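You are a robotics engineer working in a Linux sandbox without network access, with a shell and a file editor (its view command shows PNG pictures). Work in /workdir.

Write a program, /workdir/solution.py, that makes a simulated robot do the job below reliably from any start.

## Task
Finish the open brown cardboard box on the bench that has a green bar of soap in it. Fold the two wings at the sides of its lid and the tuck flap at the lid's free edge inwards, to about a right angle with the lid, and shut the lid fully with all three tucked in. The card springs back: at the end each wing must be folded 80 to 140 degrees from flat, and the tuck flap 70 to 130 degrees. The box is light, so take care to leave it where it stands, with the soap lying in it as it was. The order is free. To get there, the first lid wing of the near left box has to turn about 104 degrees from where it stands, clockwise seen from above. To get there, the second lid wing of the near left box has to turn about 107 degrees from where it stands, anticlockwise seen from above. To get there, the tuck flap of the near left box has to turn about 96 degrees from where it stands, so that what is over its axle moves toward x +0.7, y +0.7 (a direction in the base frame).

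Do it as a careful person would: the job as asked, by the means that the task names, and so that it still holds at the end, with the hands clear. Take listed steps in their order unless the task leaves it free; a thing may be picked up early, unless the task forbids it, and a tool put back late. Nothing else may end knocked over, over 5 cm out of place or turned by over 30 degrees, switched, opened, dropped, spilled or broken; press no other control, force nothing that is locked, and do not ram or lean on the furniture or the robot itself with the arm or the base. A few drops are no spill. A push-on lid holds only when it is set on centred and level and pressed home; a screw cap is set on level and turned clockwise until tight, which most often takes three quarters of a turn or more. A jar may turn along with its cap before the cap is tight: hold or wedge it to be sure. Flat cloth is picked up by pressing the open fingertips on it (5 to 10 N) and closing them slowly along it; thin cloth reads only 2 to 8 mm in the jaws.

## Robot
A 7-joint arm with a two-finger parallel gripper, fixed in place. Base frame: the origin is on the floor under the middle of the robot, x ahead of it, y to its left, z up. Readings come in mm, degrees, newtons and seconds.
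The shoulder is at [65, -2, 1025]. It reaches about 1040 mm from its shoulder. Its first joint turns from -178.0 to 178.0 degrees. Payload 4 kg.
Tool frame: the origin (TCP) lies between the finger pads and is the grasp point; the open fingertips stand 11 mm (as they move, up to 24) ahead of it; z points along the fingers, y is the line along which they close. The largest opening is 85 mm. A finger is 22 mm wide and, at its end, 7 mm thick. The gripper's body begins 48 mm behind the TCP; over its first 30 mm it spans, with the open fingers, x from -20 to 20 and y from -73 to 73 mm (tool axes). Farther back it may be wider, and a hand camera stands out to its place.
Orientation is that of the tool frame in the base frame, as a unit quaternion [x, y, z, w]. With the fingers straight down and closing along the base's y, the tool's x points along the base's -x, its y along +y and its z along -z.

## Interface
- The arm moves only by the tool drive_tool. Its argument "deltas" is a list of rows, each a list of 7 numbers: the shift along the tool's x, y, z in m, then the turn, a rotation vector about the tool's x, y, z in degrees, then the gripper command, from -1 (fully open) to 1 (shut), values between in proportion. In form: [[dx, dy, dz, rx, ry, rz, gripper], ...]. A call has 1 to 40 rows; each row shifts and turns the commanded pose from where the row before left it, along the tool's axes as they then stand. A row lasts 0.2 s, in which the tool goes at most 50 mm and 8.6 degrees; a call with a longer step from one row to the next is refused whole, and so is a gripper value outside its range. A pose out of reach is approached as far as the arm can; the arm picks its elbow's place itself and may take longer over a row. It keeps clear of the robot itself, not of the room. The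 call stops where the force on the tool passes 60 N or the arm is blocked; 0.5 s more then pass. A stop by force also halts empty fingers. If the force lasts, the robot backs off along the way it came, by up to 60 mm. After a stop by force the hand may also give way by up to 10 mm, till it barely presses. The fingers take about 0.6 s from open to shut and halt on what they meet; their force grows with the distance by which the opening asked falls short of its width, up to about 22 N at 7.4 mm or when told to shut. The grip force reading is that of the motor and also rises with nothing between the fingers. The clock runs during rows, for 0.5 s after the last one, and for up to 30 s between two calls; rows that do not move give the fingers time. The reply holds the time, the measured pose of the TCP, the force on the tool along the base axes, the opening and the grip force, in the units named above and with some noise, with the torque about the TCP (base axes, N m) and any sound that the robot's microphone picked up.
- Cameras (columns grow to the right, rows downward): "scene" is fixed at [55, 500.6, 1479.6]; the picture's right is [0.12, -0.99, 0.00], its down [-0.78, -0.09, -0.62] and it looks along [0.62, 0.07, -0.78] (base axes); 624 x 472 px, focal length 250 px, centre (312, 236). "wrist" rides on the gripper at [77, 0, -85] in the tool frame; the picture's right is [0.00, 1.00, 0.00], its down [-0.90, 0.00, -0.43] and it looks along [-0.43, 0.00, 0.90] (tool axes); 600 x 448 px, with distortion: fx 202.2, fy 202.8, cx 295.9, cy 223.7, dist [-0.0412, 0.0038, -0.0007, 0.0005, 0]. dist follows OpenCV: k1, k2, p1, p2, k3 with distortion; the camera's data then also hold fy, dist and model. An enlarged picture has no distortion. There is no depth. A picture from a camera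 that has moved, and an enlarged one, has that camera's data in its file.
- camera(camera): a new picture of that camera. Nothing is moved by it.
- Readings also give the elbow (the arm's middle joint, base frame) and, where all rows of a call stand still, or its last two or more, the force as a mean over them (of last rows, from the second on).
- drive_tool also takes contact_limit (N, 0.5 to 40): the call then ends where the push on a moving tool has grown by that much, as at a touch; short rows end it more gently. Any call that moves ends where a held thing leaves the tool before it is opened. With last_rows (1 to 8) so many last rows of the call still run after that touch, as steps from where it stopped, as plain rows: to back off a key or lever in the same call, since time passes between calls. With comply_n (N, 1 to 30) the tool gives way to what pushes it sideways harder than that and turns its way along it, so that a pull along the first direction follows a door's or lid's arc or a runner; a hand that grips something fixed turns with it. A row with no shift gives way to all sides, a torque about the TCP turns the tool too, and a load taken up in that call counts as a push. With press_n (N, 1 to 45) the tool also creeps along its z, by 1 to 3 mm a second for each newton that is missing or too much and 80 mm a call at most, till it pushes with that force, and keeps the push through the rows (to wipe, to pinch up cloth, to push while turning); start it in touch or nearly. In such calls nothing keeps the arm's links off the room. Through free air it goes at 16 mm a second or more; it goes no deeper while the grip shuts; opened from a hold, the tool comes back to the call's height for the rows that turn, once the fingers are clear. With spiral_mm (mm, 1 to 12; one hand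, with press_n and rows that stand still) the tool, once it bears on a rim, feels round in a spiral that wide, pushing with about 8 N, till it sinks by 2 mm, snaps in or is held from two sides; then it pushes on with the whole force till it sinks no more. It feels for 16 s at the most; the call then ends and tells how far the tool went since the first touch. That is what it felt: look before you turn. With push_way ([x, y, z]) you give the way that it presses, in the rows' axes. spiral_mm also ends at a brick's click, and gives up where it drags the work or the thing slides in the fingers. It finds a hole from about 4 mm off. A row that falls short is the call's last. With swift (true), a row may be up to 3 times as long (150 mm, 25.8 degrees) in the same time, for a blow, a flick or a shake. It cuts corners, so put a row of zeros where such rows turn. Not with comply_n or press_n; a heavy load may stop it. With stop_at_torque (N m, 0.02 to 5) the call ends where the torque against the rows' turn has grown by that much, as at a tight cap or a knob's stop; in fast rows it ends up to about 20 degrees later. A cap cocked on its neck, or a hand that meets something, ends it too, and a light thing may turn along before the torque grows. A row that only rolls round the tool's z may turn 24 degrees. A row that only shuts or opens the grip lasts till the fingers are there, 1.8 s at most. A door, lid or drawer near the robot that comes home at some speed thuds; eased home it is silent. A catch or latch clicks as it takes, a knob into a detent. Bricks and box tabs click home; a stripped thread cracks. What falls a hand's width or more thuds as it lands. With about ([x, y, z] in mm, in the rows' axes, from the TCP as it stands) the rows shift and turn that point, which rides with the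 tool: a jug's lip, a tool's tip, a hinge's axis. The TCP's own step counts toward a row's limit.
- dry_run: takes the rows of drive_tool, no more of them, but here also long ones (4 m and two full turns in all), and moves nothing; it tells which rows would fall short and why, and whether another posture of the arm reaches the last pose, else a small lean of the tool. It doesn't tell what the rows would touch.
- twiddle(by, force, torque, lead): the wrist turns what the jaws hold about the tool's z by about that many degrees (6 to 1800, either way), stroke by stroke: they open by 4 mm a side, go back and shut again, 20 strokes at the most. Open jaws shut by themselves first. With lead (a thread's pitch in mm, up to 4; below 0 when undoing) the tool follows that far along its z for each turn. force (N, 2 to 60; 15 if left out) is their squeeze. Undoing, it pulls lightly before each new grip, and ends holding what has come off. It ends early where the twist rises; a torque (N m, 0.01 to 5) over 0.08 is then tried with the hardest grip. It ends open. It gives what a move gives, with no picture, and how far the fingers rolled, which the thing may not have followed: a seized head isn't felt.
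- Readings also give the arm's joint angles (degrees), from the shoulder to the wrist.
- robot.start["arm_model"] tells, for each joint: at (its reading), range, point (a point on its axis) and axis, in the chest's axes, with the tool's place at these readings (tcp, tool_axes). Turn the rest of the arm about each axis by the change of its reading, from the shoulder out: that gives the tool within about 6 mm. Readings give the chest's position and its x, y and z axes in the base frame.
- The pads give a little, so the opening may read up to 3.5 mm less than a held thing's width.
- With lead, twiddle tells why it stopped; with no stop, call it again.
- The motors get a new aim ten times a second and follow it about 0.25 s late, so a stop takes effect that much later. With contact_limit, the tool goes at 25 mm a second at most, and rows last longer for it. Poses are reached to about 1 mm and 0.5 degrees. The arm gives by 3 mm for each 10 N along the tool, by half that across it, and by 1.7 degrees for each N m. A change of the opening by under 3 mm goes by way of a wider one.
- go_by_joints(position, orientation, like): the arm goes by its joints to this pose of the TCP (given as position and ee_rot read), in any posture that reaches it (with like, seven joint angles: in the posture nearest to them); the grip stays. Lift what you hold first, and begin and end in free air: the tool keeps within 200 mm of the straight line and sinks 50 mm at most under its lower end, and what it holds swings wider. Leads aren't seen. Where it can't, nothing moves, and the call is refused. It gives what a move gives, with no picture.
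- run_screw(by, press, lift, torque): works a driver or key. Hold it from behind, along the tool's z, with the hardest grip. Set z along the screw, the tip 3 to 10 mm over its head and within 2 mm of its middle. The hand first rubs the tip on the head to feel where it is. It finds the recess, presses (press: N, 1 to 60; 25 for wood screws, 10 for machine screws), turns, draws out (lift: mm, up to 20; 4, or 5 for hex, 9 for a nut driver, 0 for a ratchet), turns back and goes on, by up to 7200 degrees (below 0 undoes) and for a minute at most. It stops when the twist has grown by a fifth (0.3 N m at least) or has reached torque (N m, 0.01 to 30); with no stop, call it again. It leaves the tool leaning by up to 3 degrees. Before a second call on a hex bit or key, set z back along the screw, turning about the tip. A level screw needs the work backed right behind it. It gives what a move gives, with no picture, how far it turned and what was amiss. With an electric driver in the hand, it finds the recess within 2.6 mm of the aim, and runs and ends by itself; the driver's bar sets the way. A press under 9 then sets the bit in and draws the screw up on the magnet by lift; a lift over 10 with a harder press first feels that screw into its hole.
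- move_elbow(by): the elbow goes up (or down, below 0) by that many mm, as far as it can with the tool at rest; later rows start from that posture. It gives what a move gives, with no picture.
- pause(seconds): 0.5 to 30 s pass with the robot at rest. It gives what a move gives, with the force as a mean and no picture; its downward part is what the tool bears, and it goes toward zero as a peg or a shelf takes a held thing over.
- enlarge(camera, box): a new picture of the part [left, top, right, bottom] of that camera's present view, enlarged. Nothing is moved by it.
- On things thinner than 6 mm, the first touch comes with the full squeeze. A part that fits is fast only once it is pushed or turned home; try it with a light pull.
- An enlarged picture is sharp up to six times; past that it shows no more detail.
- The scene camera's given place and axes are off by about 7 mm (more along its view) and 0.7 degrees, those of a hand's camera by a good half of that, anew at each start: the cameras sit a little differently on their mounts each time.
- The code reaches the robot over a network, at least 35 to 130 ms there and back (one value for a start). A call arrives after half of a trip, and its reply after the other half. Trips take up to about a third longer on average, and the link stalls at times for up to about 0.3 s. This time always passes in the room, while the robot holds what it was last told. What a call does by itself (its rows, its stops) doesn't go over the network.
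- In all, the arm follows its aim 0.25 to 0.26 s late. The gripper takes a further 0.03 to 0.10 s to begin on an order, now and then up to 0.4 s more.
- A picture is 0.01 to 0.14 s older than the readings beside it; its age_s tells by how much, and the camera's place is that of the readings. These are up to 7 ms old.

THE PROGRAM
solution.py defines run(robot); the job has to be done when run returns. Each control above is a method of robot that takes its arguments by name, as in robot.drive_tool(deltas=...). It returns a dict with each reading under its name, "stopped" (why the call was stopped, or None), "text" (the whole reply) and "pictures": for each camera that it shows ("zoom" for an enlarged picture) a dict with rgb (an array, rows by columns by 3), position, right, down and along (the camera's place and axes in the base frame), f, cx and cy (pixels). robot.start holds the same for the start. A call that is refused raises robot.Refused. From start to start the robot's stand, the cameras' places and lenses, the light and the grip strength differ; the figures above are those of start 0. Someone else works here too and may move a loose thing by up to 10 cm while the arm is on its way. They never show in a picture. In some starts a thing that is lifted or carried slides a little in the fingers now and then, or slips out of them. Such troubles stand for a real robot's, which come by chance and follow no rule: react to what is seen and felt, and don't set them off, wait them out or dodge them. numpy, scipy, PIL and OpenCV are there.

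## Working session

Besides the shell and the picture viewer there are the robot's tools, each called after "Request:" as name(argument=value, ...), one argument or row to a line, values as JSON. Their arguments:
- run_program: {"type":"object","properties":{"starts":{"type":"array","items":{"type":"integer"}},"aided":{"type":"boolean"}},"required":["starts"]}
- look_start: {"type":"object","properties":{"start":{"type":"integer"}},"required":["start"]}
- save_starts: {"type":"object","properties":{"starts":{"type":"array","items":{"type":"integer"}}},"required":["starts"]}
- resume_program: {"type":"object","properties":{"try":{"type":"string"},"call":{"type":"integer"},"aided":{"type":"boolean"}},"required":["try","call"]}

Start 0 reads:
clock: 0.0
position: [181.4, 329.6, 1118.2]
ee_rot: [0.0, 1.0, 0.0, 0.0]
wrist_force: [-0.3, 0.7, 0.1]
torque: [0.02, 0.0, 0.01]
finger_gap: 84.8
grip_force: 0.0
joint angles: [69.6, 5.1, 0.0, 87.9, 0.0, 87.0, 110.5]
elbow: [76.6, 32.2, 1444.9]
chest position: [0.0, -0.0, 1024.7]
chest axes: [[1.0, 0.0004, 0.0], [-0.0004, 1.0, 0.0], [0.0, 0.0, 1.0]]
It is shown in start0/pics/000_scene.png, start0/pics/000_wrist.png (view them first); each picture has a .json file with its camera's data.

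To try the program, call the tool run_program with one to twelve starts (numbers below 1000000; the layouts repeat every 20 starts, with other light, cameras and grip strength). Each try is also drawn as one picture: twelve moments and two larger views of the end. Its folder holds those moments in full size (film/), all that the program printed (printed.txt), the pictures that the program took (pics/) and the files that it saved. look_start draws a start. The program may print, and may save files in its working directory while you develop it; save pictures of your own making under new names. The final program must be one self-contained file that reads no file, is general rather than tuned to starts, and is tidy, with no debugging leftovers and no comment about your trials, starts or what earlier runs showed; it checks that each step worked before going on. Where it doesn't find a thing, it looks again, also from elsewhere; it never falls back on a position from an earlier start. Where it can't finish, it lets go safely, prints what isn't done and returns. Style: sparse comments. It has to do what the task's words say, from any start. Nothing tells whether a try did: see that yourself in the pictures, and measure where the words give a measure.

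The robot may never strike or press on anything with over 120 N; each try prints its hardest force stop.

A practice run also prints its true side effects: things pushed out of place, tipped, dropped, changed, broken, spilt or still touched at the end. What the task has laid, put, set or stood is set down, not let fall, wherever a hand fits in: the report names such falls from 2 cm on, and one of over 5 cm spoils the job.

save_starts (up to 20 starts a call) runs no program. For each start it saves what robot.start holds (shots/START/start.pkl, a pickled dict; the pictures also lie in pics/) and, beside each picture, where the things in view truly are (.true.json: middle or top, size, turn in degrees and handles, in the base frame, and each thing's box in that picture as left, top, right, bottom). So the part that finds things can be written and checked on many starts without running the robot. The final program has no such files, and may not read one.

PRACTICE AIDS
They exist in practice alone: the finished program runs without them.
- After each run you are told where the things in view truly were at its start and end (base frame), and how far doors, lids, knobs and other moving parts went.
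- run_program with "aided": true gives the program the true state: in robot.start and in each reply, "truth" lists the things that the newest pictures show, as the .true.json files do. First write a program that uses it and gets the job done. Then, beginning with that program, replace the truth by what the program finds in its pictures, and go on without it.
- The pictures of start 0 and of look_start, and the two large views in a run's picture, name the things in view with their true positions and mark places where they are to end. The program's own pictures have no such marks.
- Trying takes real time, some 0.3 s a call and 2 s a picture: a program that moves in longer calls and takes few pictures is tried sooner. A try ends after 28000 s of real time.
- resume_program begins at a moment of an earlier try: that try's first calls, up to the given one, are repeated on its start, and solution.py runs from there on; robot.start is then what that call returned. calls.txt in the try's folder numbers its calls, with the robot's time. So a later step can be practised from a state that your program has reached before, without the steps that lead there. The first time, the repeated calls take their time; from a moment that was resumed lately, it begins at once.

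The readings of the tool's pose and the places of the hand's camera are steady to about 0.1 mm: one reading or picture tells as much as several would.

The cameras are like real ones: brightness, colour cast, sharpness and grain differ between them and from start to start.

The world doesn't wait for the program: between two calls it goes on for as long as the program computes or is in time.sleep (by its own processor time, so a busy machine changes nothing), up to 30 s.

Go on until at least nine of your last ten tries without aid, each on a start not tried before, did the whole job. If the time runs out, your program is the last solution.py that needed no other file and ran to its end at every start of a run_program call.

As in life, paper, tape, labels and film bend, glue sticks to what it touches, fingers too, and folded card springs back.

```bash
cd /workdir; ls -laR . | head -50; cat start0/pics/*.json; nproc; free -g; python3 -c "import sys, numpy, scipy, cv2, PIL; print(sys.version, numpy.__version__, scipy.__version__, cv2.__version__)"
```

```text
.:
total 16
drwxr-xr-x  4 agent agent 4096 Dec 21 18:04 .
drwxr-xr-x 22 root  root  4096 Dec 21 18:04 ..
drwxr-xr-x  2 agent agent 4096 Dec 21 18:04 pics
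drwxr-xr-x  3 agent agent 4096 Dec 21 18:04 start0

./pics:
total 8
drwxr-xr-x 2 agent agent 4096 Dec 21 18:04 .
drwxr-xr-x 4 agent agent 4096 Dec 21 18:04 ..

./start0:
total 12
drwxr-xr-x 3 agent agent 4096 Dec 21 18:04 .
drwxr-xr-x 4 agent agent 4096 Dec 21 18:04 ..
drwxr-xr-x 2 agent agent 4096 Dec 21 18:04 pics

./start0/pics:
total 744
drwxr-xr-x 2 agent agent   4096 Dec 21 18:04 .
drwxr-xr-x 3 agent agent   4096 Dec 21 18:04 ..
-rw-r--r-- 1 agent agent    192 Jan  1  1970 000_scene.json
-rw-r--r-- 1 agent agent 429913 Jan  1  1970 000_scene.png
-rw-r--r-- 1 agent agent    270 Jan  1  1970 000_wrist.json
-rw-r--r-- 1 agent agent 313298 Jan  1  1970 000_wrist.png
{"position": [55.0, 500.6, 1479.6], "right": [0.1195, -0.9928, 0.0], "down": [-0.779, -0.0937, -0.6199], "along": [0.6155, 0.0741, -0.7846], "f": 249.5, "cx": 312.0, "cy": 236.0, "age_s": 0.1}{"position": [104.6, 330.0, 1202.6], "right": [-0.0008, 1.0, 0.0015], "down": [0.9026, -0.0, 0.4303], "along": [0.4303, 0.0018, -0.9026], "f": 202.2, "cx": 295.9, "cy": 223.7, "fy": 202.8, "dist": [-0.0412, 0.0038, -0.0007, 0.0005, 0], "model": "radial", "age_s": 0.087}2
               total        used        free      shared  buff/cache   available
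Mem:               3           0           3           0           0           3
Swap:              0           0           0
3.13.15 (main, Aug  5 2026, 12:25:43) [GCC 15.3.0] 2.3.5 1.16.1 4.12.0
```

View /workdir/start0/pics/000_scene.png

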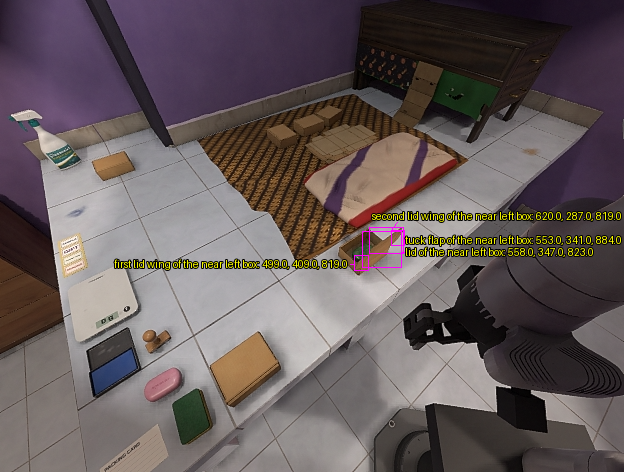

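View /workdir/start0/pics/000_wrist.png

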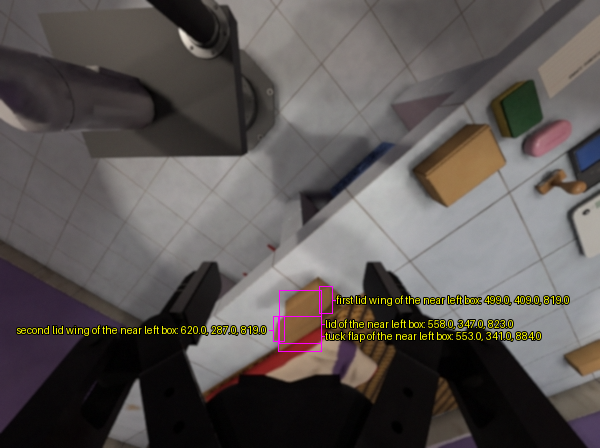

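Request:
save_starts(
  starts=[0,1,2,3,4,5,6,7,8,9,10,11,12,13,14,15,16,17,18,19],
)

```text
shots/0: start.pkl, pics/000_scene.true.json, pics/000_wrist.true.json
shots/1: start.pkl, pics/000_scene.true.json, pics/000_wrist.true.json
shots/2: start.pkl, pics/000_scene.true.json, pics/000_wrist.true.json
shots/3: start.pkl, pics/000_scene.true.json, pics/000_wrist.true.json
shots/4: start.pkl, pics/000_scene.true.json, pics/000_wrist.true.json
shots/5: start.pkl, pics/000_scene.true.json, pics/000_wrist.true.json
shots/6: start.pkl, pics/000_scene.true.json, pics/000_wrist.true.json
shots/7: start.pkl, pics/000_scene.true.json, pics/000_wrist.true.json
shots/8: start.pkl, pics/000_scene.true.json, pics/000_wrist.true.json
shots/9: start.pkl, pics/000_scene.true.json, pics/000_wrist.true.json
shots/10: start.pkl, pics/000_scene.true.json, pics/000_wrist.true.json
shots/11: start.pkl, pics/000_scene.true.json, pics/000_wrist.true.json
shots/12: start.pkl, pics/000_scene.true.json, pics/000_wrist.true.json
shots/13: start.pkl, pics/000_scene.true.json, pics/000_wrist.true.json
shots/14: start.pkl, pics/000_scene.true.json, pics/000_wrist.true.json
shots/15: start.pkl, pics/000_scene.true.json, pics/000_wrist.true.json
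shots/16: start.pkl, pics/000_scene.true.json, pics/000_wrist.true.json
shots/17: start.pkl, pics/000_scene.true.json, pics/000_wrist.true.json
shots/18: start.pkl, pics/000_scene.true.json, pics/000_wrist.true.json
shots/19: start.pkl, pics/000_scene.true.json, pics/000_wrist.true.json
```

```bash
cd /workdir; ls -R shots/0; cat shots/0/pics/000_scene.true.json; echo; cat shots/0/pics/000_wrist.true.json; echo; python3 -c "
import pickle
d=pickle.load(open('shots/0/start.pkl','rb'))
for k,v in d.items():
    if k=='pictures':
        for c,p in v.items(): print(c,{a:(b if a!='rgb' else b.shape) for a,b in p.items()})
    else: print(k,repr(v))
"
```

```text
shots/0:
pics
start.pkl

shots/0/pics:
000_scene.json
000_scene.png
000_scene.true.json
000_wrist.json
000_wrist.png
000_wrist.true.json
{"time_s": 0.0, "things": [{"name": "first lid wing of the near left box", "centre": [499.0, 409.0, 819.0], "handles": [[490.0, 420.0, 821.0]], "moves": "turns", "axis": [0.1, 0.1, -0.99], "pivot": [510.0, 396.0, 821.0], "now": 6.0, "shut_open": [90.0, 0.0], "box": [354, 255, 368, 270]}, {"name": "second lid wing of the near left box", "centre": [620.0, 287.0, 819.0], "handles": [[631.0, 277.0, 821.0]], "moves": "turns", "axis": [-0.1, -0.1, 0.99], "pivot": [608.0, 298.0, 821.0], "now": 3.0, "shut_open": [90.0, 0.0], "box": [391, 230, 404, 245]}, {"name": "tuck flap of the near left box", "centre": [553.0, 341.0, 884.0], "handles": [[552.0, 341.0, 892.0]], "moves": "turns", "axis": [-0.71, 0.71, 0.0], "pivot": [554.0, 342.0, 872.0], "now": 4.0, "shut_open": [90.0, 0.0], "box": [369, 227, 403, 253]}, {"name": "lid of the near left box", "centre": [558.0, 347.0, 823.0], "handles": [[554.0, 342.0, 867.0]], "moves": "turns", "axis": [-0.71, 0.71, 0.0], "pivot": [564.0, 352.0, 774.0],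 "now": -8.0, "shut_open": [90.0, -10.0], "box": [362, 231, 401, 267]}]}
{"time_s": 0.0, "things": [{"name": "first lid wing of the near left box", "centre": [499.0, 409.0, 819.0], "handles": [[490.0, 420.0, 821.0]], "moves": "turns", "axis": [0.1, 0.1, -0.99], "pivot": [510.0, 396.0, 821.0], "now": 6.0, "shut_open": [90.0, 0.0], "box": [319, 286, 332, 313]}, {"name": "second lid wing of the near left box", "centre": [620.0, 287.0, 819.0], "handles": [[631.0, 277.0, 821.0]], "moves": "turns", "axis": [-0.1, -0.1, 0.99], "pivot": [608.0, 298.0, 821.0], "now": 3.0, "shut_open": [90.0, 0.0], "box": [273, 316, 284, 341]}, {"name": "tuck flap of the near left box", "centre": [553.0, 341.0, 884.0], "handles": [[552.0, 341.0, 892.0]], "moves": "turns", "axis": [-0.71, 0.71, 0.0], "pivot": [554.0, 342.0, 872.0], "now": 4.0, "shut_open": [90.0, 0.0], "box": [278, 316, 321, 351]}, {"name": "lid of the near left box", "centre": [558.0, 347.0, 823.0], "handles": [[554.0, 342.0, 867.0]], "moves": "turns", "axis": [-0.71, 0.71, 0.0], "pivot": [564.0, 352.0, 774.0], "now": -8.0, "shut_open": [90.0, -10.0], "box": [279, 290, 321, 343]}]}
stopped None
text 'clock: 0.0\nposition: [181.4, 329.6, 1118.2]\nee_rot: [0.0, 1.0, 0.0, 0.0]\nwrist_force: [-0.3, 0.7, 0.1]\ntorque: [0.02, 0.0, 0.01]\nfinger_gap: 84.8\ngrip_force: 0.0\njoint angles: [69.6, 5.1, 0.0, 87.9, 0.0, 87.0, 110.5]\nelbow: [76.6, 32.2, 1444.9]\nchest position: [0.0, -0.0, 1024.7]\nchest axes: [[1.0, 0.0004, 0.0], [-0.0004, 1.0, 0.0], [0.0, 0.0, 1.0]]'
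clock 0.0
position [181.4, 329.6, 1118.2]
ee_rot [0.0, 1.0, 0.0, 0.0]
wrist_force [-0.3, 0.7, 0.1]
torque [0.02, 0.0, 0.01]
finger_gap 84.8
grip_force 0.0
joint angles [69.6, 5.1, 0.0, 87.9, 0.0, 87.0, 110.5]
elbow [76.6, 32.2, 1444.9]
chest position [0.0, -0.0, 1024.7]
chest axes [[1.0, 0.0004, 0.0], [-0.0004, 1.0, 0.0], [0.0, 0.0, 1.0]]
scene {'position': array([  55. ,  500.6, 1479.6]), 'right': array([ 0.1195, -0.9928,  0.    ]), 'down': array([-0.779 , -0.0937, -0.6199]), 'along': array([ 0.6155,  0.0741, -0.7846]), 'f': 249.5, 'cx': 312.0, 'cy': 236.0, 'age_s': 0.1, 'rgb': (472, 624, 3)}
wrist {'position': array([ 104.6,  330. , 1202.6]), 'right': array([-8.0e-04,  1.0e+00,  1.5e-03]), 'down': array([ 0.9026, -0.    ,  0.4303]), 'along': array([ 0.4303,  0.0018, -0.9026]), 'f': 202.2, 'cx': 295.9, 'cy': 223.7, 'fy': 202.8, 'dist': array([-0.0412,  0.0038, -0.0007,  0.0005,  0.    ]), 'model': 'radial', 'age_s': 0.087, 'rgb': (448, 600, 3)}
arm_model {'at': [69.57, 5.08, 0.03, 87.89, -0.01, 87.03, 110.48], 'range': [[-175.0, 175.0], [-126.0, 126.0], [-175.0, 175.0], [2.0, 145.0], [-175.0, 175.0], [-117.0, 117.0], [-175.0, 175.0]], 'point': [[60.0, 0.0, -128.4], [65.0, -1.9, 0.0], [77.5, 13.4, 209.6], [78.1, 33.1, 419.1], [144.8, 230.3, 408.3], [181.7, 329.5, 402.8], [181.5, 329.5, 235.3]], 'axis': [[0.0, 0.0, 1.0], [-0.9371, 0.349, 0.0], [-0.0309, -0.083, -0.9961], [-0.9369, 0.3496, -0.0001], [-0.3491, -0.9356, 0.0519], [-0.9369, 0.3496, 0.0001], [0.0001, 0.0001, 1.0]], 'slides': [False, False, False, False, False, False, False], 'tcp': [181.5, 329.5, 93.3], 'tool_axes': [[-1.0, -0.0004, 0.0001], [-0.0004, 1.0, -0.0001], [-0.0001, -0.0001, -1.0]]}
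```

```bash
cd /workdir; cat > summ.py <<'E'
import pickle, json, numpy as np
np.set_printoptions(precision=1,suppress=True,linewidth=200)
for s in range(20):
    d=pickle.load(open(f'shots/{s}/start.pkl','rb'))
    t=json.load(open(f'shots/{s}/pics/000_scene.true.json'))['things']
    print(s,d['position'],d['ee_rot'],d['joint angles'],d['chest position'],d['pictures']['scene']['position'],d['pictures']['scene']['f'],d['pictures']['wrist']['f'])
    for x in t:
        print('    ',x['name'],x.get('centre'),x.get('pivot'),x.get('axis'),x.get('handles'),x.get('now'),x.get('shut_open'))
E
python3 summ.py
python3 -c "
from PIL import Image
for k in range(5):
    im=Image.new('RGB',(624*2,472*2))
    for i in range(4):
        im.paste(Image.open(f'shots/{k*4+i}/pics/000_scene.png'),(624*(i%2),472*(i//2)))
    im.save(f'm{k}.png')
"
```

```text
0 [181.4, 329.6, 1118.2] [0.0, 1.0, 0.0, 0.0] [69.6, 5.1, 0.0, 87.9, 0.0, 87.0, 110.5] [0.0, -0.0, 1024.7] [  55.   500.6 1479.6] 249.5 202.2
     first lid wing of the near left box [499.0, 409.0, 819.0] [510.0, 396.0, 821.0] [0.1, 0.1, -0.99] [[490.0, 420.0, 821.0]] 6.0 [90.0, 0.0]
     second lid wing of the near left box [620.0, 287.0, 819.0] [608.0, 298.0, 821.0] [-0.1, -0.1, 0.99] [[631.0, 277.0, 821.0]] 3.0 [90.0, 0.0]
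     tuck flap of the near left box [553.0, 341.0, 884.0] [554.0, 342.0, 872.0] [-0.71, 0.71, 0.0] [[552.0, 341.0, 892.0]] 4.0 [90.0, 0.0]
     lid of the near left box [558.0, 347.0, 823.0] [564.0, 352.0, 774.0] [-0.71, 0.71, 0.0] [[554.0, 342.0, 867.0]] -8.0 [90.0, -10.0]
1 [266.6, 374.8, 1064.1] [0.0, 1.0, 0.0, 0.0] [59.1, 16.4, -2.6, 83.7, 0.7, 79.9, 118.3] [0.1, -0.0, 1024.7] [  55.4  649.9 1479.9] 302.8 202.2
     first lid wing of the near left box [428.0, 480.0, 819.0] [439.0, 467.0, 821.0] [0.1, 0.1, -0.99] [[419.0, 491.0, 821.0]] 6.0 [90.0, 0.0]
     second lid wing of the near left box [550.0, 357.0, 819.0] [538.0, 369.0, 821.0] [-0.1, -0.1, 0.99] [[560.0, 347.0, 821.0]] 3.0 [90.0, 0.0]
     tuck flap of the near left box [482.0, 412.0, 884.0] [483.0, 413.0, 872.0] [-0.71, 0.71, 0.0] [[482.0, 411.0, 892.0]] 4.0 [90.0, 0.0]
     lid of the near left box [488.0, 417.0, 823.0] [493.0, 422.0, 774.0] [-0.71, 0.71, 0.0] [[483.0, 413.0, 867.0]] -8.0 [90.0, -10.0]
     back wall of the near left box [493.0, 422.0, 748.0] [493.0, 422.0, 721.0] [-0.71, 0.71, 0.0] [[493.0, 422.0, 769.0]] 90.0 [90.0, 0.0]
     first side wall of the near left box [479.0, 511.0, 748.0] [480.0, 510.0, 721.0] [0.71, 0.71, 0.0] [[480.0, 510.0, 769.0]] 90.5 [90.0, 0.0]
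     bar of soap [530.0, 460.0, 736.0] None None None None None
     rim fold of the near left box [567.0, 496.0, 775.0] [568.0, 497.0, 774.0] [0.71, -0.71, 0.0] None 90.0 [90.0, 0.0]
     cardboard box [530.0, 460.0, 721.0] None None None None None
     second side wall of the near left box [581.0, 409.0, 748.0] [581.0, 409.0, 721.0] [-0.71, -0.71, 0.0] [[581.0, 409.0, 769.0]] 90.5 [90.0, 0.0]
2 [449.4, 97.0, 1062.9] [0.0, 1.0, 0.0, 0.0] [-30.3, 24.5, -65.6, 87.3, 22.4, 82.7, 143.7] [-0.1, 0.0, 1024.8] [ 223.5  644.6 1321. ] 321.5 202.2
     first lid wing of the near left box [464.0, 445.0, 819.0] [475.0, 432.0, 821.0] [0.1, 0.1, -0.99] [[454.0, 455.0, 821.0]] 6.0 [90.0, 0.0]
     second lid wing of the near left box [585.0, 322.0, 819.0] [573.0, 334.0, 821.0] [-0.1, -0.1, 0.99] [[595.0, 312.0, 821.0]] 3.0 [90.0, 0.0]
     tuck flap of the near left box [517.0, 376.0, 884.0] [519.0, 378.0, 872.0] [-0.71, 0.71, 0.0] [[517.0, 376.0, 892.0]] 4.0 [90.0, 0.0]
     lid of the near left box [523.0, 382.0, 823.0] [528.0, 387.0, 774.0] [-0.71, 0.71, 0.0] [[519.0, 378.0, 867.0]] -8.0 [90.0, -10.0]
     back wall of the near left box [528.0, 387.0, 748.0] [528.0, 387.0, 721.0] [-0.71, 0.71, 0.0] [[528.0, 387.0, 769.0]] 90.0 [90.0, 0.0]
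3 [458.2, 36.3, 1051.5] [0.0, 1.0, 0.0, 0.0] [-38.2, 23.8, -63.1, 89.2, 21.4, 80.2, 153.4] [-0.0, -0.1, 1024.8] [  51.8  494.7 1480.1] 258.4 202.2
     first lid wing of the near left box [499.0, 409.0, 819.0] [510.0, 396.0, 821.0] [0.1, 0.1, -0.99] [[490.0, 420.0, 821.0]] 6.0 [90.0, 0.0]
     second lid wing of the near left box [620.0, 287.0, 819.0] [608.0, 298.0, 821.0] [-0.1, -0.1, 0.99] [[631.0, 277.0, 821.0]] 3.0 [90.0, 0.0]
     tuck flap of the near left box [553.0, 341.0, 884.0] [554.0, 342.0, 872.0] [-0.71, 0.71, 0.0] [[552.0, 341.0, 892.0]] 4.0 [90.0, 0.0]
     lid of the near left box [558.0, 347.0, 823.0] [564.0, 352.0, 774.0] [-0.71, 0.71, 0.0] [[554.0, 342.0, 867.0]] -8.0 [90.0, -10.0]
4 [455.7, 54.1, 1130.3] [0.0, 1.0, 0.0, 0.001] [134.7, -34.8, 85.1, 79.5, 35.5, 101.3, 137.2] [0.1, -0.1, 1024.8] [ 224.4  646.4 1480.1] 313.8 202.2
     first lid wing of the near left box [428.0, 480.0, 819.0] [439.0, 467.0, 821.0] [0.1, 0.1, -0.99] [[419.0, 491.0, 821.0]] 6.0 [90.0, 0.0]
     second lid wing of the near left box [550.0, 357.0, 819.0] [538.0, 369.0, 821.0] [-0.1, -0.1, 0.99] [[560.0, 348.0, 821.0]] 3.0 [90.0, 0.0]
     tuck flap of the near left box [482.0, 412.0, 884.0] [483.0, 413.0, 872.0] [-0.71, 0.71, 0.0] [[482.0, 411.0, 892.0]] 4.0 [90.0, 0.0]
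     lid of the near left box [488.0, 417.0, 823.0] [493.0, 423.0, 774.0] [-0.71, 0.71, 0.0] [[483.0, 413.0, 867.0]] -8.0 [90.0, -10.0]
5 [316.3, 325.4, 1078.9] [0.0, 1.0, 0.0, 0.0] [51.9, 14.2, 0.4, 84.0, -0.1, 81.9, 128.6] [0.0, 0.2, 1024.9] [ 225.6  646.  1321.6] 269.8 202.2
     first lid wing of the near left box [464.0, 445.0, 819.0] [475.0, 432.0, 821.0] [0.1, 0.1, -0.99] [[454.0, 455.0, 821.0]] 6.0 [90.0, 0.0]
     second lid wing of the near left box [585.0, 322.0, 819.0] [573.0, 334.0, 821.0] [-0.1, -0.1, 0.99] [[595.0, 312.0, 821.0]] 3.0 [90.0, 0.0]
     tuck flap of the near left box [517.0, 376.0, 884.0] [519.0, 378.0, 872.0] [-0.71, 0.71, 0.0] [[517.0, 376.0, 892.0]] 4.0 [90.0, 0.0]
     lid of the near left box [523.0, 382.0, 823.0] [528.0, 387.0, 774.0] [-0.71, 0.71, 0.0] [[519.0, 378.0, 867.0]] -8.0 [90.0, -10.0]
     back wall of the near left box [528.0, 387.0, 748.0] [528.0, 387.0, 721.0] [-0.71, 0.71, 0.0] [[528.0, 387.0, 769.0]] 90.0 [90.0, 0.0]
     first side wall of the near left box [515.0, 475.0, 748.0] [515.0, 475.0, 721.0] [0.71, 0.71, 0.0] [[515.0, 475.0, 769.0]] 90.5 [90.0, 0.0]
     bar of soap [566.0, 424.0, 736.0] None None None None None
     rim fold of the near left box [602.0, 461.0, 775.0] [603.0, 462.0, 774.0] [0.71, -0.71, 0.0] None 90.0 [90.0, 0.0]
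     cardboard box [566.0, 424.0, 721.0] None None None None None
     second side wall of the near left box [616.0, 374.0, 748.0] [616.0, 374.0, 721.0] [-0.71, -0.71, 0.0] [[616.0, 374.0, 769.0]] 90.5 [90.0, 0.0]
6 [458.7, 32.9, 1083.9] [0.0, 1.0, 0.0, 0.0] [-44.1, 38.2, -91.4, 84.1, 38.4, 95.4, 136.6] [-0.2, -0.0, 1024.7] [  53.9  494.2 1481.7] 243.2 202.2
     first lid wing of the near left box [499.0, 409.0, 819.0] [510.0, 396.0, 821.0] [0.1, 0.1, -0.99] [[490.0, 420.0, 821.0]] 6.0 [90.0, 0.0]
     second lid wing of the near left box [620.0, 287.0, 819.0] [608.0, 298.0, 821.0] [-0.1, -0.1, 0.99] [[631.0, 277.0, 821.0]] 3.0 [90.0, 0.0]
     tuck flap of the near left box [553.0, 341.0, 884.0] [554.0, 342.0, 872.0] [-0.71, 0.71, 0.0] [[552.0, 341.0, 892.0]] 4.0 [90.0, 0.0]
     lid of the near left box [558.0, 347.0, 823.0] [564.0, 352.0, 774.0] [-0.71, 0.71, 0.0] [[554.0, 342.0, 867.0]] -8.0 [90.0, -10.0]
7 [354.0, 293.3, 1028.5] [0.0, 1.0, 0.0, 0.0] [45.5, 15.8, 0.9, 91.2, -0.3, 73.0, 135.5] [-0.1, 0.1, 1024.7] [  55.7  646.2 1481.6] 281.2 202.2
     first lid wing of the near left box [428.0, 480.0, 819.0] [439.0, 467.0, 821.0] [0.1, 0.1, -0.99] [[419.0, 491.0, 821.0]] 6.0 [90.0, 0.0]
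     second lid wing of the near left box [550.0, 357.0, 819.0] [538.0, 369.0, 821.0] [-0.1, -0.1, 0.99] [[560.0, 347.0, 821.0]] 3.0 [90.0, 0.0]
     tuck flap of the near left box [482.0, 412.0, 884.0] [483.0, 413.0, 872.0] [-0.71, 0.71, 0.0] [[482.0, 411.0, 892.0]] 4.0 [90.0, 0.0]
     lid of the near left box [488.0, 417.0, 823.0] [493.0, 422.0, 774.0] [-0.71, 0.71, 0.0] [[483.0, 413.0, 867.0]] -8.0 [90.0, -10.0]
     back wall of the near left box [493.0, 422.0, 748.0] [493.0, 422.0, 721.0] [-0.71, 0.71, 0.0] [[493.0, 422.0, 769.0]] 90.0 [90.0, 0.0]
     first side wall of the near left box [479.0, 511.0, 748.0] [480.0, 510.0, 721.0] [0.71, 0.71, 0.0] [[480.0, 510.0, 769.0]] 90.5 [90.0, 0.0]
     second side wall of the near left box [581.0, 409.0, 748.0] [581.0, 409.0, 721.0] [-0.71, -0.71, 0.0] [[581.0, 409.0, 769.0]] 90.5 [90.0, 0.0]
     bar of soap [530.0, 460.0, 736.0] None None None None None
     rim fold of the near left box [567.0, 496.0, 775.0] [568.0, 497.0, 774.0] [0.71, -0.71, 0.0] None 90.0 [90.0, 0.0]
     cardboard box [530.0, 460.0, 721.0] None None None None None
     locking flap of the near left box [565.0, 494.0, 748.0] [566.0, 495.0, 774.0] [0.71, -0.71, 0.0] [[565.0, 494.0, 727.0]] 90.0 [90.0, 0.0]
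8 [345.9, 302.9, 1056.6] [0.0, 1.0, 0.0, 0.0] [41.5, 15.2, -6.6, 86.8, 1.7, 78.1, 131.8] [-0.0, 0.0, 1024.8] [  54.7  498.3 1479.5] 272.6 202.2
     first lid wing of the near left box [464.0, 445.0, 819.0] [475.0, 432.0, 821.0] [0.1, 0.1, -0.99] [[455.0, 455.0, 821.0]] 6.0 [90.0, 0.0]
     second lid wing of the near left box [585.0, 322.0, 819.0] [573.0, 333.0, 821.0] [-0.1, -0.1, 0.99] [[596.0, 312.0, 821.0]] 3.0 [90.0, 0.0]
     tuck flap of the near left box [518.0, 376.0, 884.0] [519.0, 377.0, 872.0] [-0.71, 0.71, 0.0] [[517.0, 376.0, 892.0]] 4.0 [90.0, 0.0]
     lid of the near left box [523.0, 382.0, 823.0] [529.0, 387.0, 774.0] [-0.71, 0.71, 0.0] [[519.0, 377.0, 867.0]] -8.0 [90.0, -10.0]
     back wall of the near left box [528.0, 387.0, 748.0] [529.0, 387.0, 721.0] [-0.71, 0.71, 0.0] [[528.0, 387.0, 769.0]] 90.0 [90.0, 0.0]
     first side wall of the near left box [515.0, 475.0, 748.0] [515.0, 475.0, 721.0] [0.71, 0.71, 0.0] [[515.0, 475.0, 769.0]] 90.5 [90.0, 0.0]
     bar of soap [566.0, 424.0, 736.0] None None None None None
     rim fold of the near left box [602.0, 461.0, 775.0] [603.0, 462.0, 774.0] [0.71, -0.71, 0.0] None 90.0 [90.0, 0.0]
     second side wall of the near left box [617.0, 373.0, 748.0] [616.0, 374.0, 721.0] [-0.71, -0.71, 0.0] [[616.0, 373.0, 769.0]] 90.5 [90.0, 0.0]
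     cardboard box [566.0, 424.0, 721.0] None None None None None
     locking flap of the near left box [600.0, 459.0, 748.0] [601.0, 460.0, 774.0] [0.71, -0.71, 0.0] [[600.0, 459.0, 727.0]] 90.0 [90.0, 0.0]
9 [437.7, 140.7, 1084.1] [0.0, 1.0, 0.0, 0.0] [-23.0, 23.7, -65.1, 83.6, 21.4, 86.2, 138.4] [-0.1, -0.1, 1024.7] [ 220.5  644.7 1479.8] 256.8 202.2
     first lid wing of the near left box [499.0, 409.0, 819.0] [510.0, 396.0, 821.0] [0.1, 0.1, -0.99] [[490.0, 420.0, 821.0]] 6.0 [90.0, 0.0]
     second lid wing of the near left box [620.0, 287.0, 819.0] [608.0, 298.0, 821.0] [-0.1, -0.1, 0.99] [[631.0, 277.0, 821.0]] 3.0 [90.0, 0.0]
     tuck flap of the near left box [553.0, 341.0, 884.0] [554.0, 342.0, 872.0] [-0.71, 0.71, 0.0] [[552.0, 341.0, 892.0]] 4.0 [90.0, 0.0]
     lid of the near left box [558.0, 347.0, 823.0] [564.0, 352.0, 774.0] [-0.71, 0.71, 0.0] [[554.0, 342.0, 867.0]] -8.0 [90.0, -10.0]
     back wall of the near left box [563.0, 351.0, 748.0] [564.0, 352.0, 721.0] [-0.71, 0.71, 0.0] [[563.0, 351.0, 769.0]] 90.0 [90.0, 0.0]
     second side wall of the near left box [652.0, 338.0, 748.0] [651.0, 339.0, 721.0] [-0.71, -0.71, 0.0] [[652.0, 338.0, 769.0]] 90.5 [90.0, 0.0]
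10 [434.5, 263.7, 1060.0] [0.0, 1.0, 0.0, 0.0] [25.2, 21.4, -14.7, 78.1, 5.4, 81.1, 140.3] [0.0, 0.1, 1024.7] [  55.2  650.2 1479.7] 277.4 202.2
     first lid wing of the near left box [428.0, 480.0, 819.0] [439.0, 467.0, 821.0] [0.1, 0.1, -0.99] [[419.0, 491.0, 821.0]] 6.0 [90.0, 0.0]
     second lid wing of the near left box [550.0, 357.0, 819.0] [538.0, 369.0, 821.0] [-0.1, -0.1, 0.99] [[560.0, 348.0, 821.0]] 3.0 [90.0, 0.0]
     tuck flap of the near left box [482.0, 412.0, 884.0] [483.0, 413.0, 872.0] [-0.71, 0.71, 0.0] [[482.0, 411.0, 892.0]] 4.0 [90.0, 0.0]
     lid of the near left box [488.0, 417.0, 823.0] [493.0, 423.0, 774.0] [-0.71, 0.71, 0.0] [[483.0, 413.0, 867.0]] -8.0 [90.0, -10.0]
     back wall of the near left box [493.0, 422.0, 748.0] [493.0, 423.0, 721.0] [-0.71, 0.71, 0.0] [[493.0, 422.0, 769.0]] 90.0 [90.0, 0.0]
     second side wall of the near left box [581.0, 409.0, 748.0] [581.0, 409.0, 721.0] [-0.71, -0.71, 0.0] [[581.0, 409.0, 769.0]] 90.5 [90.0, 0.0]
     bar of soap [530.0, 460.0, 736.0] None None None None None
     rim fold of the near left box [566.0, 496.0, 775.0] [567.0, 497.0, 774.0] [0.71, -0.71, 0.0] None 90.0 [90.0, 0.0]
     first side wall of the near left box [479.0, 511.0, 748.0] [480.0, 510.0, 721.0] [0.71, 0.71, 0.0] [[479.0, 511.0, 769.0]] 90.5 [90.0, 0.0]
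     cardboard box [530.0, 460.0, 721.0] None None None None None
     locking flap of the near left box [565.0, 494.0, 748.0] [565.0, 495.0, 774.0] [0.71, -0.71, 0.0] [[565.0, 494.0, 727.0]] 90.0 [90.0, 0.0]
     front wall of the near left box [568.0, 498.0, 748.0] [567.0, 497.0, 721.0] [0.71, -0.71, 0.0] [[568.0, 498.0, 769.0]] 89.6 [90.0, 0.0]
11 [203.0, 412.6, 1083.2] [0.0, 1.0, 0.0, 0.0] [70.3, 17.2, -0.6, 79.1, 0.2, 83.8, 109.2] [-0.0, -0.0, 1024.9] [  54.1  647.3 1318.7] 234.5 202.2
     first lid wing of the near left box [464.0, 445.0, 819.0] [475.0, 432.0, 821.0] [0.1, 0.1, -0.99] [[454.0, 455.0, 821.0]] 6.0 [90.0, 0.0]
     second lid wing of the near left box [585.0, 322.0, 819.0] [573.0, 334.0, 821.0] [-0.1, -0.1, 0.99] [[595.0, 312.0, 821.0]] 3.0 [90.0, 0.0]
     tuck flap of the near left box [517.0, 376.0, 884.0] [519.0, 378.0, 872.0] [-0.71, 0.71, 0.0] [[517.0, 376.0, 892.0]] 4.0 [90.0, 0.0]
     lid of the near left box [523.0, 382.0, 823.0] [528.0, 387.0, 774.0] [-0.71, 0.71, 0.0] [[519.0, 378.0, 867.0]] -8.0 [90.0, -10.0]
     first lid wing of the spare box [200.0, 688.0, 757.0] [198.0, 686.0, 774.0] [0.71, 0.71, 0.0] [[198.0, 686.0, 743.0]] 90.0 [90.0, 0.0]
     rim fold of the spare box [108.0, 696.0, 775.0] [107.0, 694.0, 774.0] [-0.71, 0.71, 0.0] None 89.9 [90.0, 0.0]
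     first side wall of the spare box [196.0, 681.0, 748.0] [195.0, 681.0, 721.0] [-0.71, -0.71, 0.0] [[196.0, 680.0, 769.0]] 89.1 [90.0, 0.0]
     tuck flap of the spare box [112.0, 699.0, 762.0] [112.0, 699.0, 774.0] [0.71, -0.71, 0.0] [[112.0, 699.0, 754.0]] 90.0 [90.0, 0.0]
     front wall of the spare box [107.0, 694.0, 748.0] [108.0, 695.0, 721.0] [-0.71, 0.71, 0.0] [[107.0, 694.0, 769.0]] 89.6 [90.0, 0.0]
     lid of the spare box [147.0, 734.0, 775.0] [182.0, 769.0, 774.0] [0.71, -0.71, 0.0] [[116.0, 703.0, 775.0]] 90.0 [90.0, -10.0]
12 [459.3, 23.6, 1049.7] [0.0, 1.0, 0.0, 0.0] [-45.1, 45.0, -96.6, 89.3, 44.9, 95.1, 130.8] [-0.1, 0.1, 1025.0] [  55.7  647.3 1320.8] 308.5 202.2
     first lid wing of the near left box [499.0, 409.0, 819.0] [510.0, 396.0, 821.0] [0.1, 0.1, -0.99] [[490.0, 420.0, 821.0]] 6.0 [90.0, 0.0]
     second lid wing of the near left box [620.0, 287.0, 819.0] [608.0, 298.0, 821.0] [-0.1, -0.1, 0.99] [[631.0, 277.0, 821.0]] 3.0 [90.0, 0.0]
     tuck flap of the near left box [553.0, 341.0, 884.0] [554.0, 342.0, 872.0] [-0.71, 0.71, 0.0] [[552.0, 341.0, 892.0]] 4.0 [90.0, 0.0]
     lid of the near left box [558.0, 347.0, 823.0] [564.0, 352.0, 774.0] [-0.71, 0.71, 0.0] [[554.0, 342.0, 867.0]] -8.0 [90.0, -10.0]
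13 [272.1, 259.6, 1110.0] [0.0, 1.0, 0.0, 0.0] [50.1, 3.0, -0.4, 91.6, 0.0, 85.4, 129.5] [-0.1, 0.0, 1024.8] [  55.2  648.  1480.1] 302.4 202.2
     first lid wing of the near left box [428.0, 480.0, 819.0] [439.0, 467.0, 821.0] [0.1, 0.1, -0.99] [[419.0, 491.0, 821.0]] 6.0 [90.0, 0.0]
     second lid wing of the near left box [550.0, 357.0, 819.0] [538.0, 369.0, 821.0] [-0.1, -0.1, 0.99] [[560.0, 348.0, 821.0]] 3.0 [90.0, 0.0]
     tuck flap of the near left box [482.0, 412.0, 884.0] [483.0, 413.0, 872.0] [-0.71, 0.71, 0.0] [[482.0, 411.0, 892.0]] 4.0 [90.0, 0.0]
     lid of the near left box [488.0, 417.0, 823.0] [493.0, 423.0, 774.0] [-0.71, 0.71, 0.0] [[483.0, 413.0, 867.0]] -8.0 [90.0, -10.0]
14 [180.8, 422.7, 1032.9] [-0.001, 1.0, 0.0, 0.0] [74.0, 18.8, 0.3, 86.1, -0.1, 75.1, 106.3] [-0.1, 0.0, 1024.7] [  51.8  647.4 1318.4] 237.1 202.2
     first lid wing of the near left box [464.0, 445.0, 819.0] [475.0, 432.0, 821.0] [0.1, 0.1, -0.99] [[454.0, 455.0, 821.0]] 6.0 [90.0, 0.0]
     second lid wing of the near left box [585.0, 322.0, 819.0] [573.0, 334.0, 821.0] [-0.1, -0.1, 0.99] [[595.0, 312.0, 821.0]] 3.0 [90.0, 0.0]
     tuck flap of the near left box [517.0, 376.0, 884.0] [519.0, 378.0, 872.0] [-0.71, 0.71, 0.0] [[517.0, 376.0, 892.0]] 4.0 [90.0, 0.0]
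     lid of the near left box [523.0, 382.0, 823.0] [528.0, 387.0, 774.0] [-0.71, 0.71, 0.0] [[519.0, 378.0, 867.0]] -8.0 [90.0, -10.0]
     rim fold of the spare box [108.0, 696.0, 775.0] [107.0, 694.0, 774.0] [-0.71, 0.71, 0.0] None 89.9 [90.0, 0.0]
     first lid wing of the spare box [200.0, 688.0, 757.0] [198.0, 686.0, 774.0] [0.71, 0.71, 0.0] [[198.0, 686.0, 743.0]] 90.0 [90.0, 0.0]
     first side wall of the spare box [196.0, 681.0, 748.0] [195.0, 681.0, 721.0] [-0.71, -0.71, 0.0] [[196.0, 680.0, 769.0]] 89.1 [90.0, 0.0]
     tuck flap of the spare box [112.0, 699.0, 762.0] [112.0, 699.0, 774.0] [0.71, -0.71, 0.0] [[112.0, 699.0, 754.0]] 90.0 [90.0, 0.0]
     front wall of the spare box [107.0, 694.0, 748.0] [108.0, 695.0, 721.0] [-0.71, 0.71, 0.0] [[107.0, 694.0, 769.0]] 89.6 [90.0, 0.0]
     lid of the spare box [147.0, 734.0, 775.0] [182.0, 769.0, 774.0] [0.71, -0.71, 0.0] [[116.0, 703.0, 775.0]] 90.0 [90.0, -10.0]
     cardboard box [145.0, 732.0, 721.0] None None None None None
     first side wall of the near left box [515.0, 475.0, 748.0] [515.0, 475.0, 721.0] [0.71, 0.71, 0.0] [[515.0, 475.0, 769.0]] 90.5 [90.0, 0.0]
     back wall of the spare box [182.0, 770.0, 748.0] [182.0, 769.0, 721.0] [0.71, -0.71, 0.0] [[182.0, 770.0, 769.0]] 90.0 [90.0, 0.0]
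15 [536.6, -61.2, 1027.0] [-0.001, 1.0, 0.0, 0.0] [20.2, 28.3, 45.2, 79.8, -20.0, 80.0, -155.0] [-0.1, -0.0, 1024.8] [  53.9  644.5 1481.4] 266.4 202.2
     first lid wing of the near left box [464.0, 445.0, 819.0] [475.0, 432.0, 821.0] [0.1, 0.1, -0.99] [[454.0, 455.0, 821.0]] 6.0 [90.0, 0.0]
     second lid wing of the near left box [585.0, 322.0, 819.0] [573.0, 334.0, 821.0] [-0.1, -0.1, 0.99] [[595.0, 312.0, 821.0]] 3.0 [90.0, 0.0]
     tuck flap of the near left box [517.0, 376.0, 884.0] [519.0, 378.0, 872.0] [-0.71, 0.71, 0.0] [[517.0, 376.0, 892.0]] 4.0 [90.0, 0.0]
     lid of the near left box [523.0, 382.0, 823.0] [528.0, 387.0, 774.0] [-0.71, 0.71, 0.0] [[519.0, 378.0, 867.0]] -8.0 [90.0, -10.0]
16 [293.7, 353.9, 1091.2] [0.0, 1.0, 0.0, 0.0] [56.1, 15.3, -0.3, 80.2, 0.1, 84.5, 123.5] [0.1, -0.1, 1024.8] [ 223.   645.3 1479.9] 258.3 202.2
     first lid wing of the near left box [464.0, 445.0, 819.0] [475.0, 432.0, 821.0] [0.1, 0.1, -0.99] [[455.0, 455.0, 821.0]] 6.0 [90.0, 0.0]
     second lid wing of the near left box [585.0, 322.0, 819.0] [573.0, 333.0, 821.0] [-0.1, -0.1, 0.99] [[596.0, 312.0, 821.0]] 3.0 [90.0, 0.0]
     tuck flap of the near left box [518.0, 376.0, 884.0] [519.0, 377.0, 872.0] [-0.71, 0.71, 0.0] [[517.0, 376.0, 892.0]] 4.0 [90.0, 0.0]
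     lid of the near left box [523.0, 382.0, 823.0] [529.0, 387.0, 774.0] [-0.71, 0.71, 0.0] [[519.0, 377.0, 867.0]] -8.0 [90.0, -10.0]
     back wall of the near left box [528.0, 387.0, 748.0] [529.0, 387.0, 721.0] [-0.71, 0.71, 0.0] [[528.0, 387.0, 769.0]] 90.0 [90.0, 0.0]
     first side wall of the near left box [515.0, 475.0, 748.0] [515.0, 475.0, 721.0] [0.71, 0.71, 0.0] [[515.0, 475.0, 769.0]] 90.5 [90.0, 0.0]
17 [430.6, 151.7, 1055.2] [0.0, 1.0, 0.001, 0.001] [-15.8, 20.0, -52.7, 88.8, 16.1, 79.1, 141.7] [0.1, 0.1, 1025.0] [  55.3  648.3 1480. ] 295.0 202.2
     first lid wing of the near left box [464.0, 445.0, 819.0] [475.0, 432.0, 821.0] [0.1, 0.1, -0.99] [[454.0, 455.0, 821.0]] 6.0 [90.0, 0.0]
     second lid wing of the near left box [585.0, 322.0, 819.0] [573.0, 334.0, 821.0] [-0.1, -0.1, 0.99] [[595.0, 312.0, 821.0]] 3.0 [90.0, 0.0]
     tuck flap of the near left box [517.0, 376.0, 884.0] [519.0, 378.0, 872.0] [-0.71, 0.71, 0.0] [[517.0, 376.0, 892.0]] 4.0 [90.0, 0.0]
     lid of the near left box [523.0, 382.0, 823.0] [528.0, 387.0, 774.0] [-0.71, 0.71, 0.0] [[519.0, 378.0, 867.0]] -8.0 [90.0, -10.0]
     back wall of the near left box [528.0, 387.0, 748.0] [528.0, 387.0, 721.0] [-0.71, 0.71, 0.0] [[528.0, 387.0, 769.0]] 90.0 [90.0, 0.0]
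     second side wall of the near left box [616.0, 374.0, 748.0] [616.0, 374.0, 721.0] [-0.71, -0.71, 0.0] [[616.0, 374.0, 769.0]] 90.5 [90.0, 0.0]
     bar of soap [566.0, 424.0, 736.0] None None None None None
18 [420.6, 185.6, 1090.4] [0.0, 1.0, 0.0, 0.0] [-2.4, 16.9, -40.5, 82.6, 10.9, 84.5, 142.1] [0.0, -0.1, 1025.1] [  55.8  498.8 1480.4] 289.8 202.2
     first lid wing of the near left box [464.0, 445.0, 819.0] [475.0, 432.0, 821.0] [0.1, 0.1, -0.99] [[454.0, 455.0, 821.0]] 6.0 [90.0, 0.0]
     second lid wing of the near left box [585.0, 322.0, 819.0] [573.0, 334.0, 821.0] [-0.1, -0.1, 0.99] [[595.0, 312.0, 821.0]] 3.0 [90.0, 0.0]
     tuck flap of the near left box [517.0, 376.0, 884.0] [519.0, 378.0, 872.0] [-0.71, 0.71, 0.0] [[517.0, 376.0, 892.0]] 4.0 [90.0, 0.0]
     lid of the near left box [523.0, 382.0, 823.0] [528.0, 387.0, 774.0] [-0.71, 0.71, 0.0] [[519.0, 378.0, 867.0]] -8.0 [90.0, -10.0]
     back wall of the near left box [528.0, 387.0, 748.0] [528.0, 387.0, 721.0] [-0.71, 0.71, 0.0] [[528.0, 387.0, 769.0]] 90.0 [90.0, 0.0]
     second side wall of the near left box [616.0, 374.0, 748.0] [616.0, 374.0, 721.0] [-0.71, -0.71, 0.0] [[616.0, 374.0, 769.0]] 90.5 [90.0, 0.0]
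19 [453.1, 78.8, 1109.0] [0.0, 1.0, 0.0, 0.0] [-32.6, 23.3, -67.0, 79.9, 21.4, 90.5, 147.6] [0.1, 0.0, 1024.7] [  53.9  644.9 1320.9] 233.1 202.2
     first lid wing of the near left box [464.0, 445.0, 819.0] [475.0, 432.0, 821.0] [0.1, 0.1, -0.99] [[454.0, 455.0, 821.0]] 6.0 [90.0, 0.0]
     second lid wing of the near left box [585.0, 322.0, 819.0] [573.0, 334.0, 821.0] [-0.1, -0.1, 0.99] [[595.0, 312.0, 821.0]] 3.0 [90.0, 0.0]
     tuck flap of the near left box [517.0, 376.0, 884.0] [519.0, 378.0, 872.0] [-0.71, 0.71, 0.0] [[517.0, 376.0, 892.0]] 4.0 [90.0, 0.0]
     lid of the near left box [523.0, 382.0, 823.0] [528.0, 387.0, 774.0] [-0.71, 0.71, 0.0] [[519.0, 378.0, 867.0]] -8.0 [90.0, -10.0]
```

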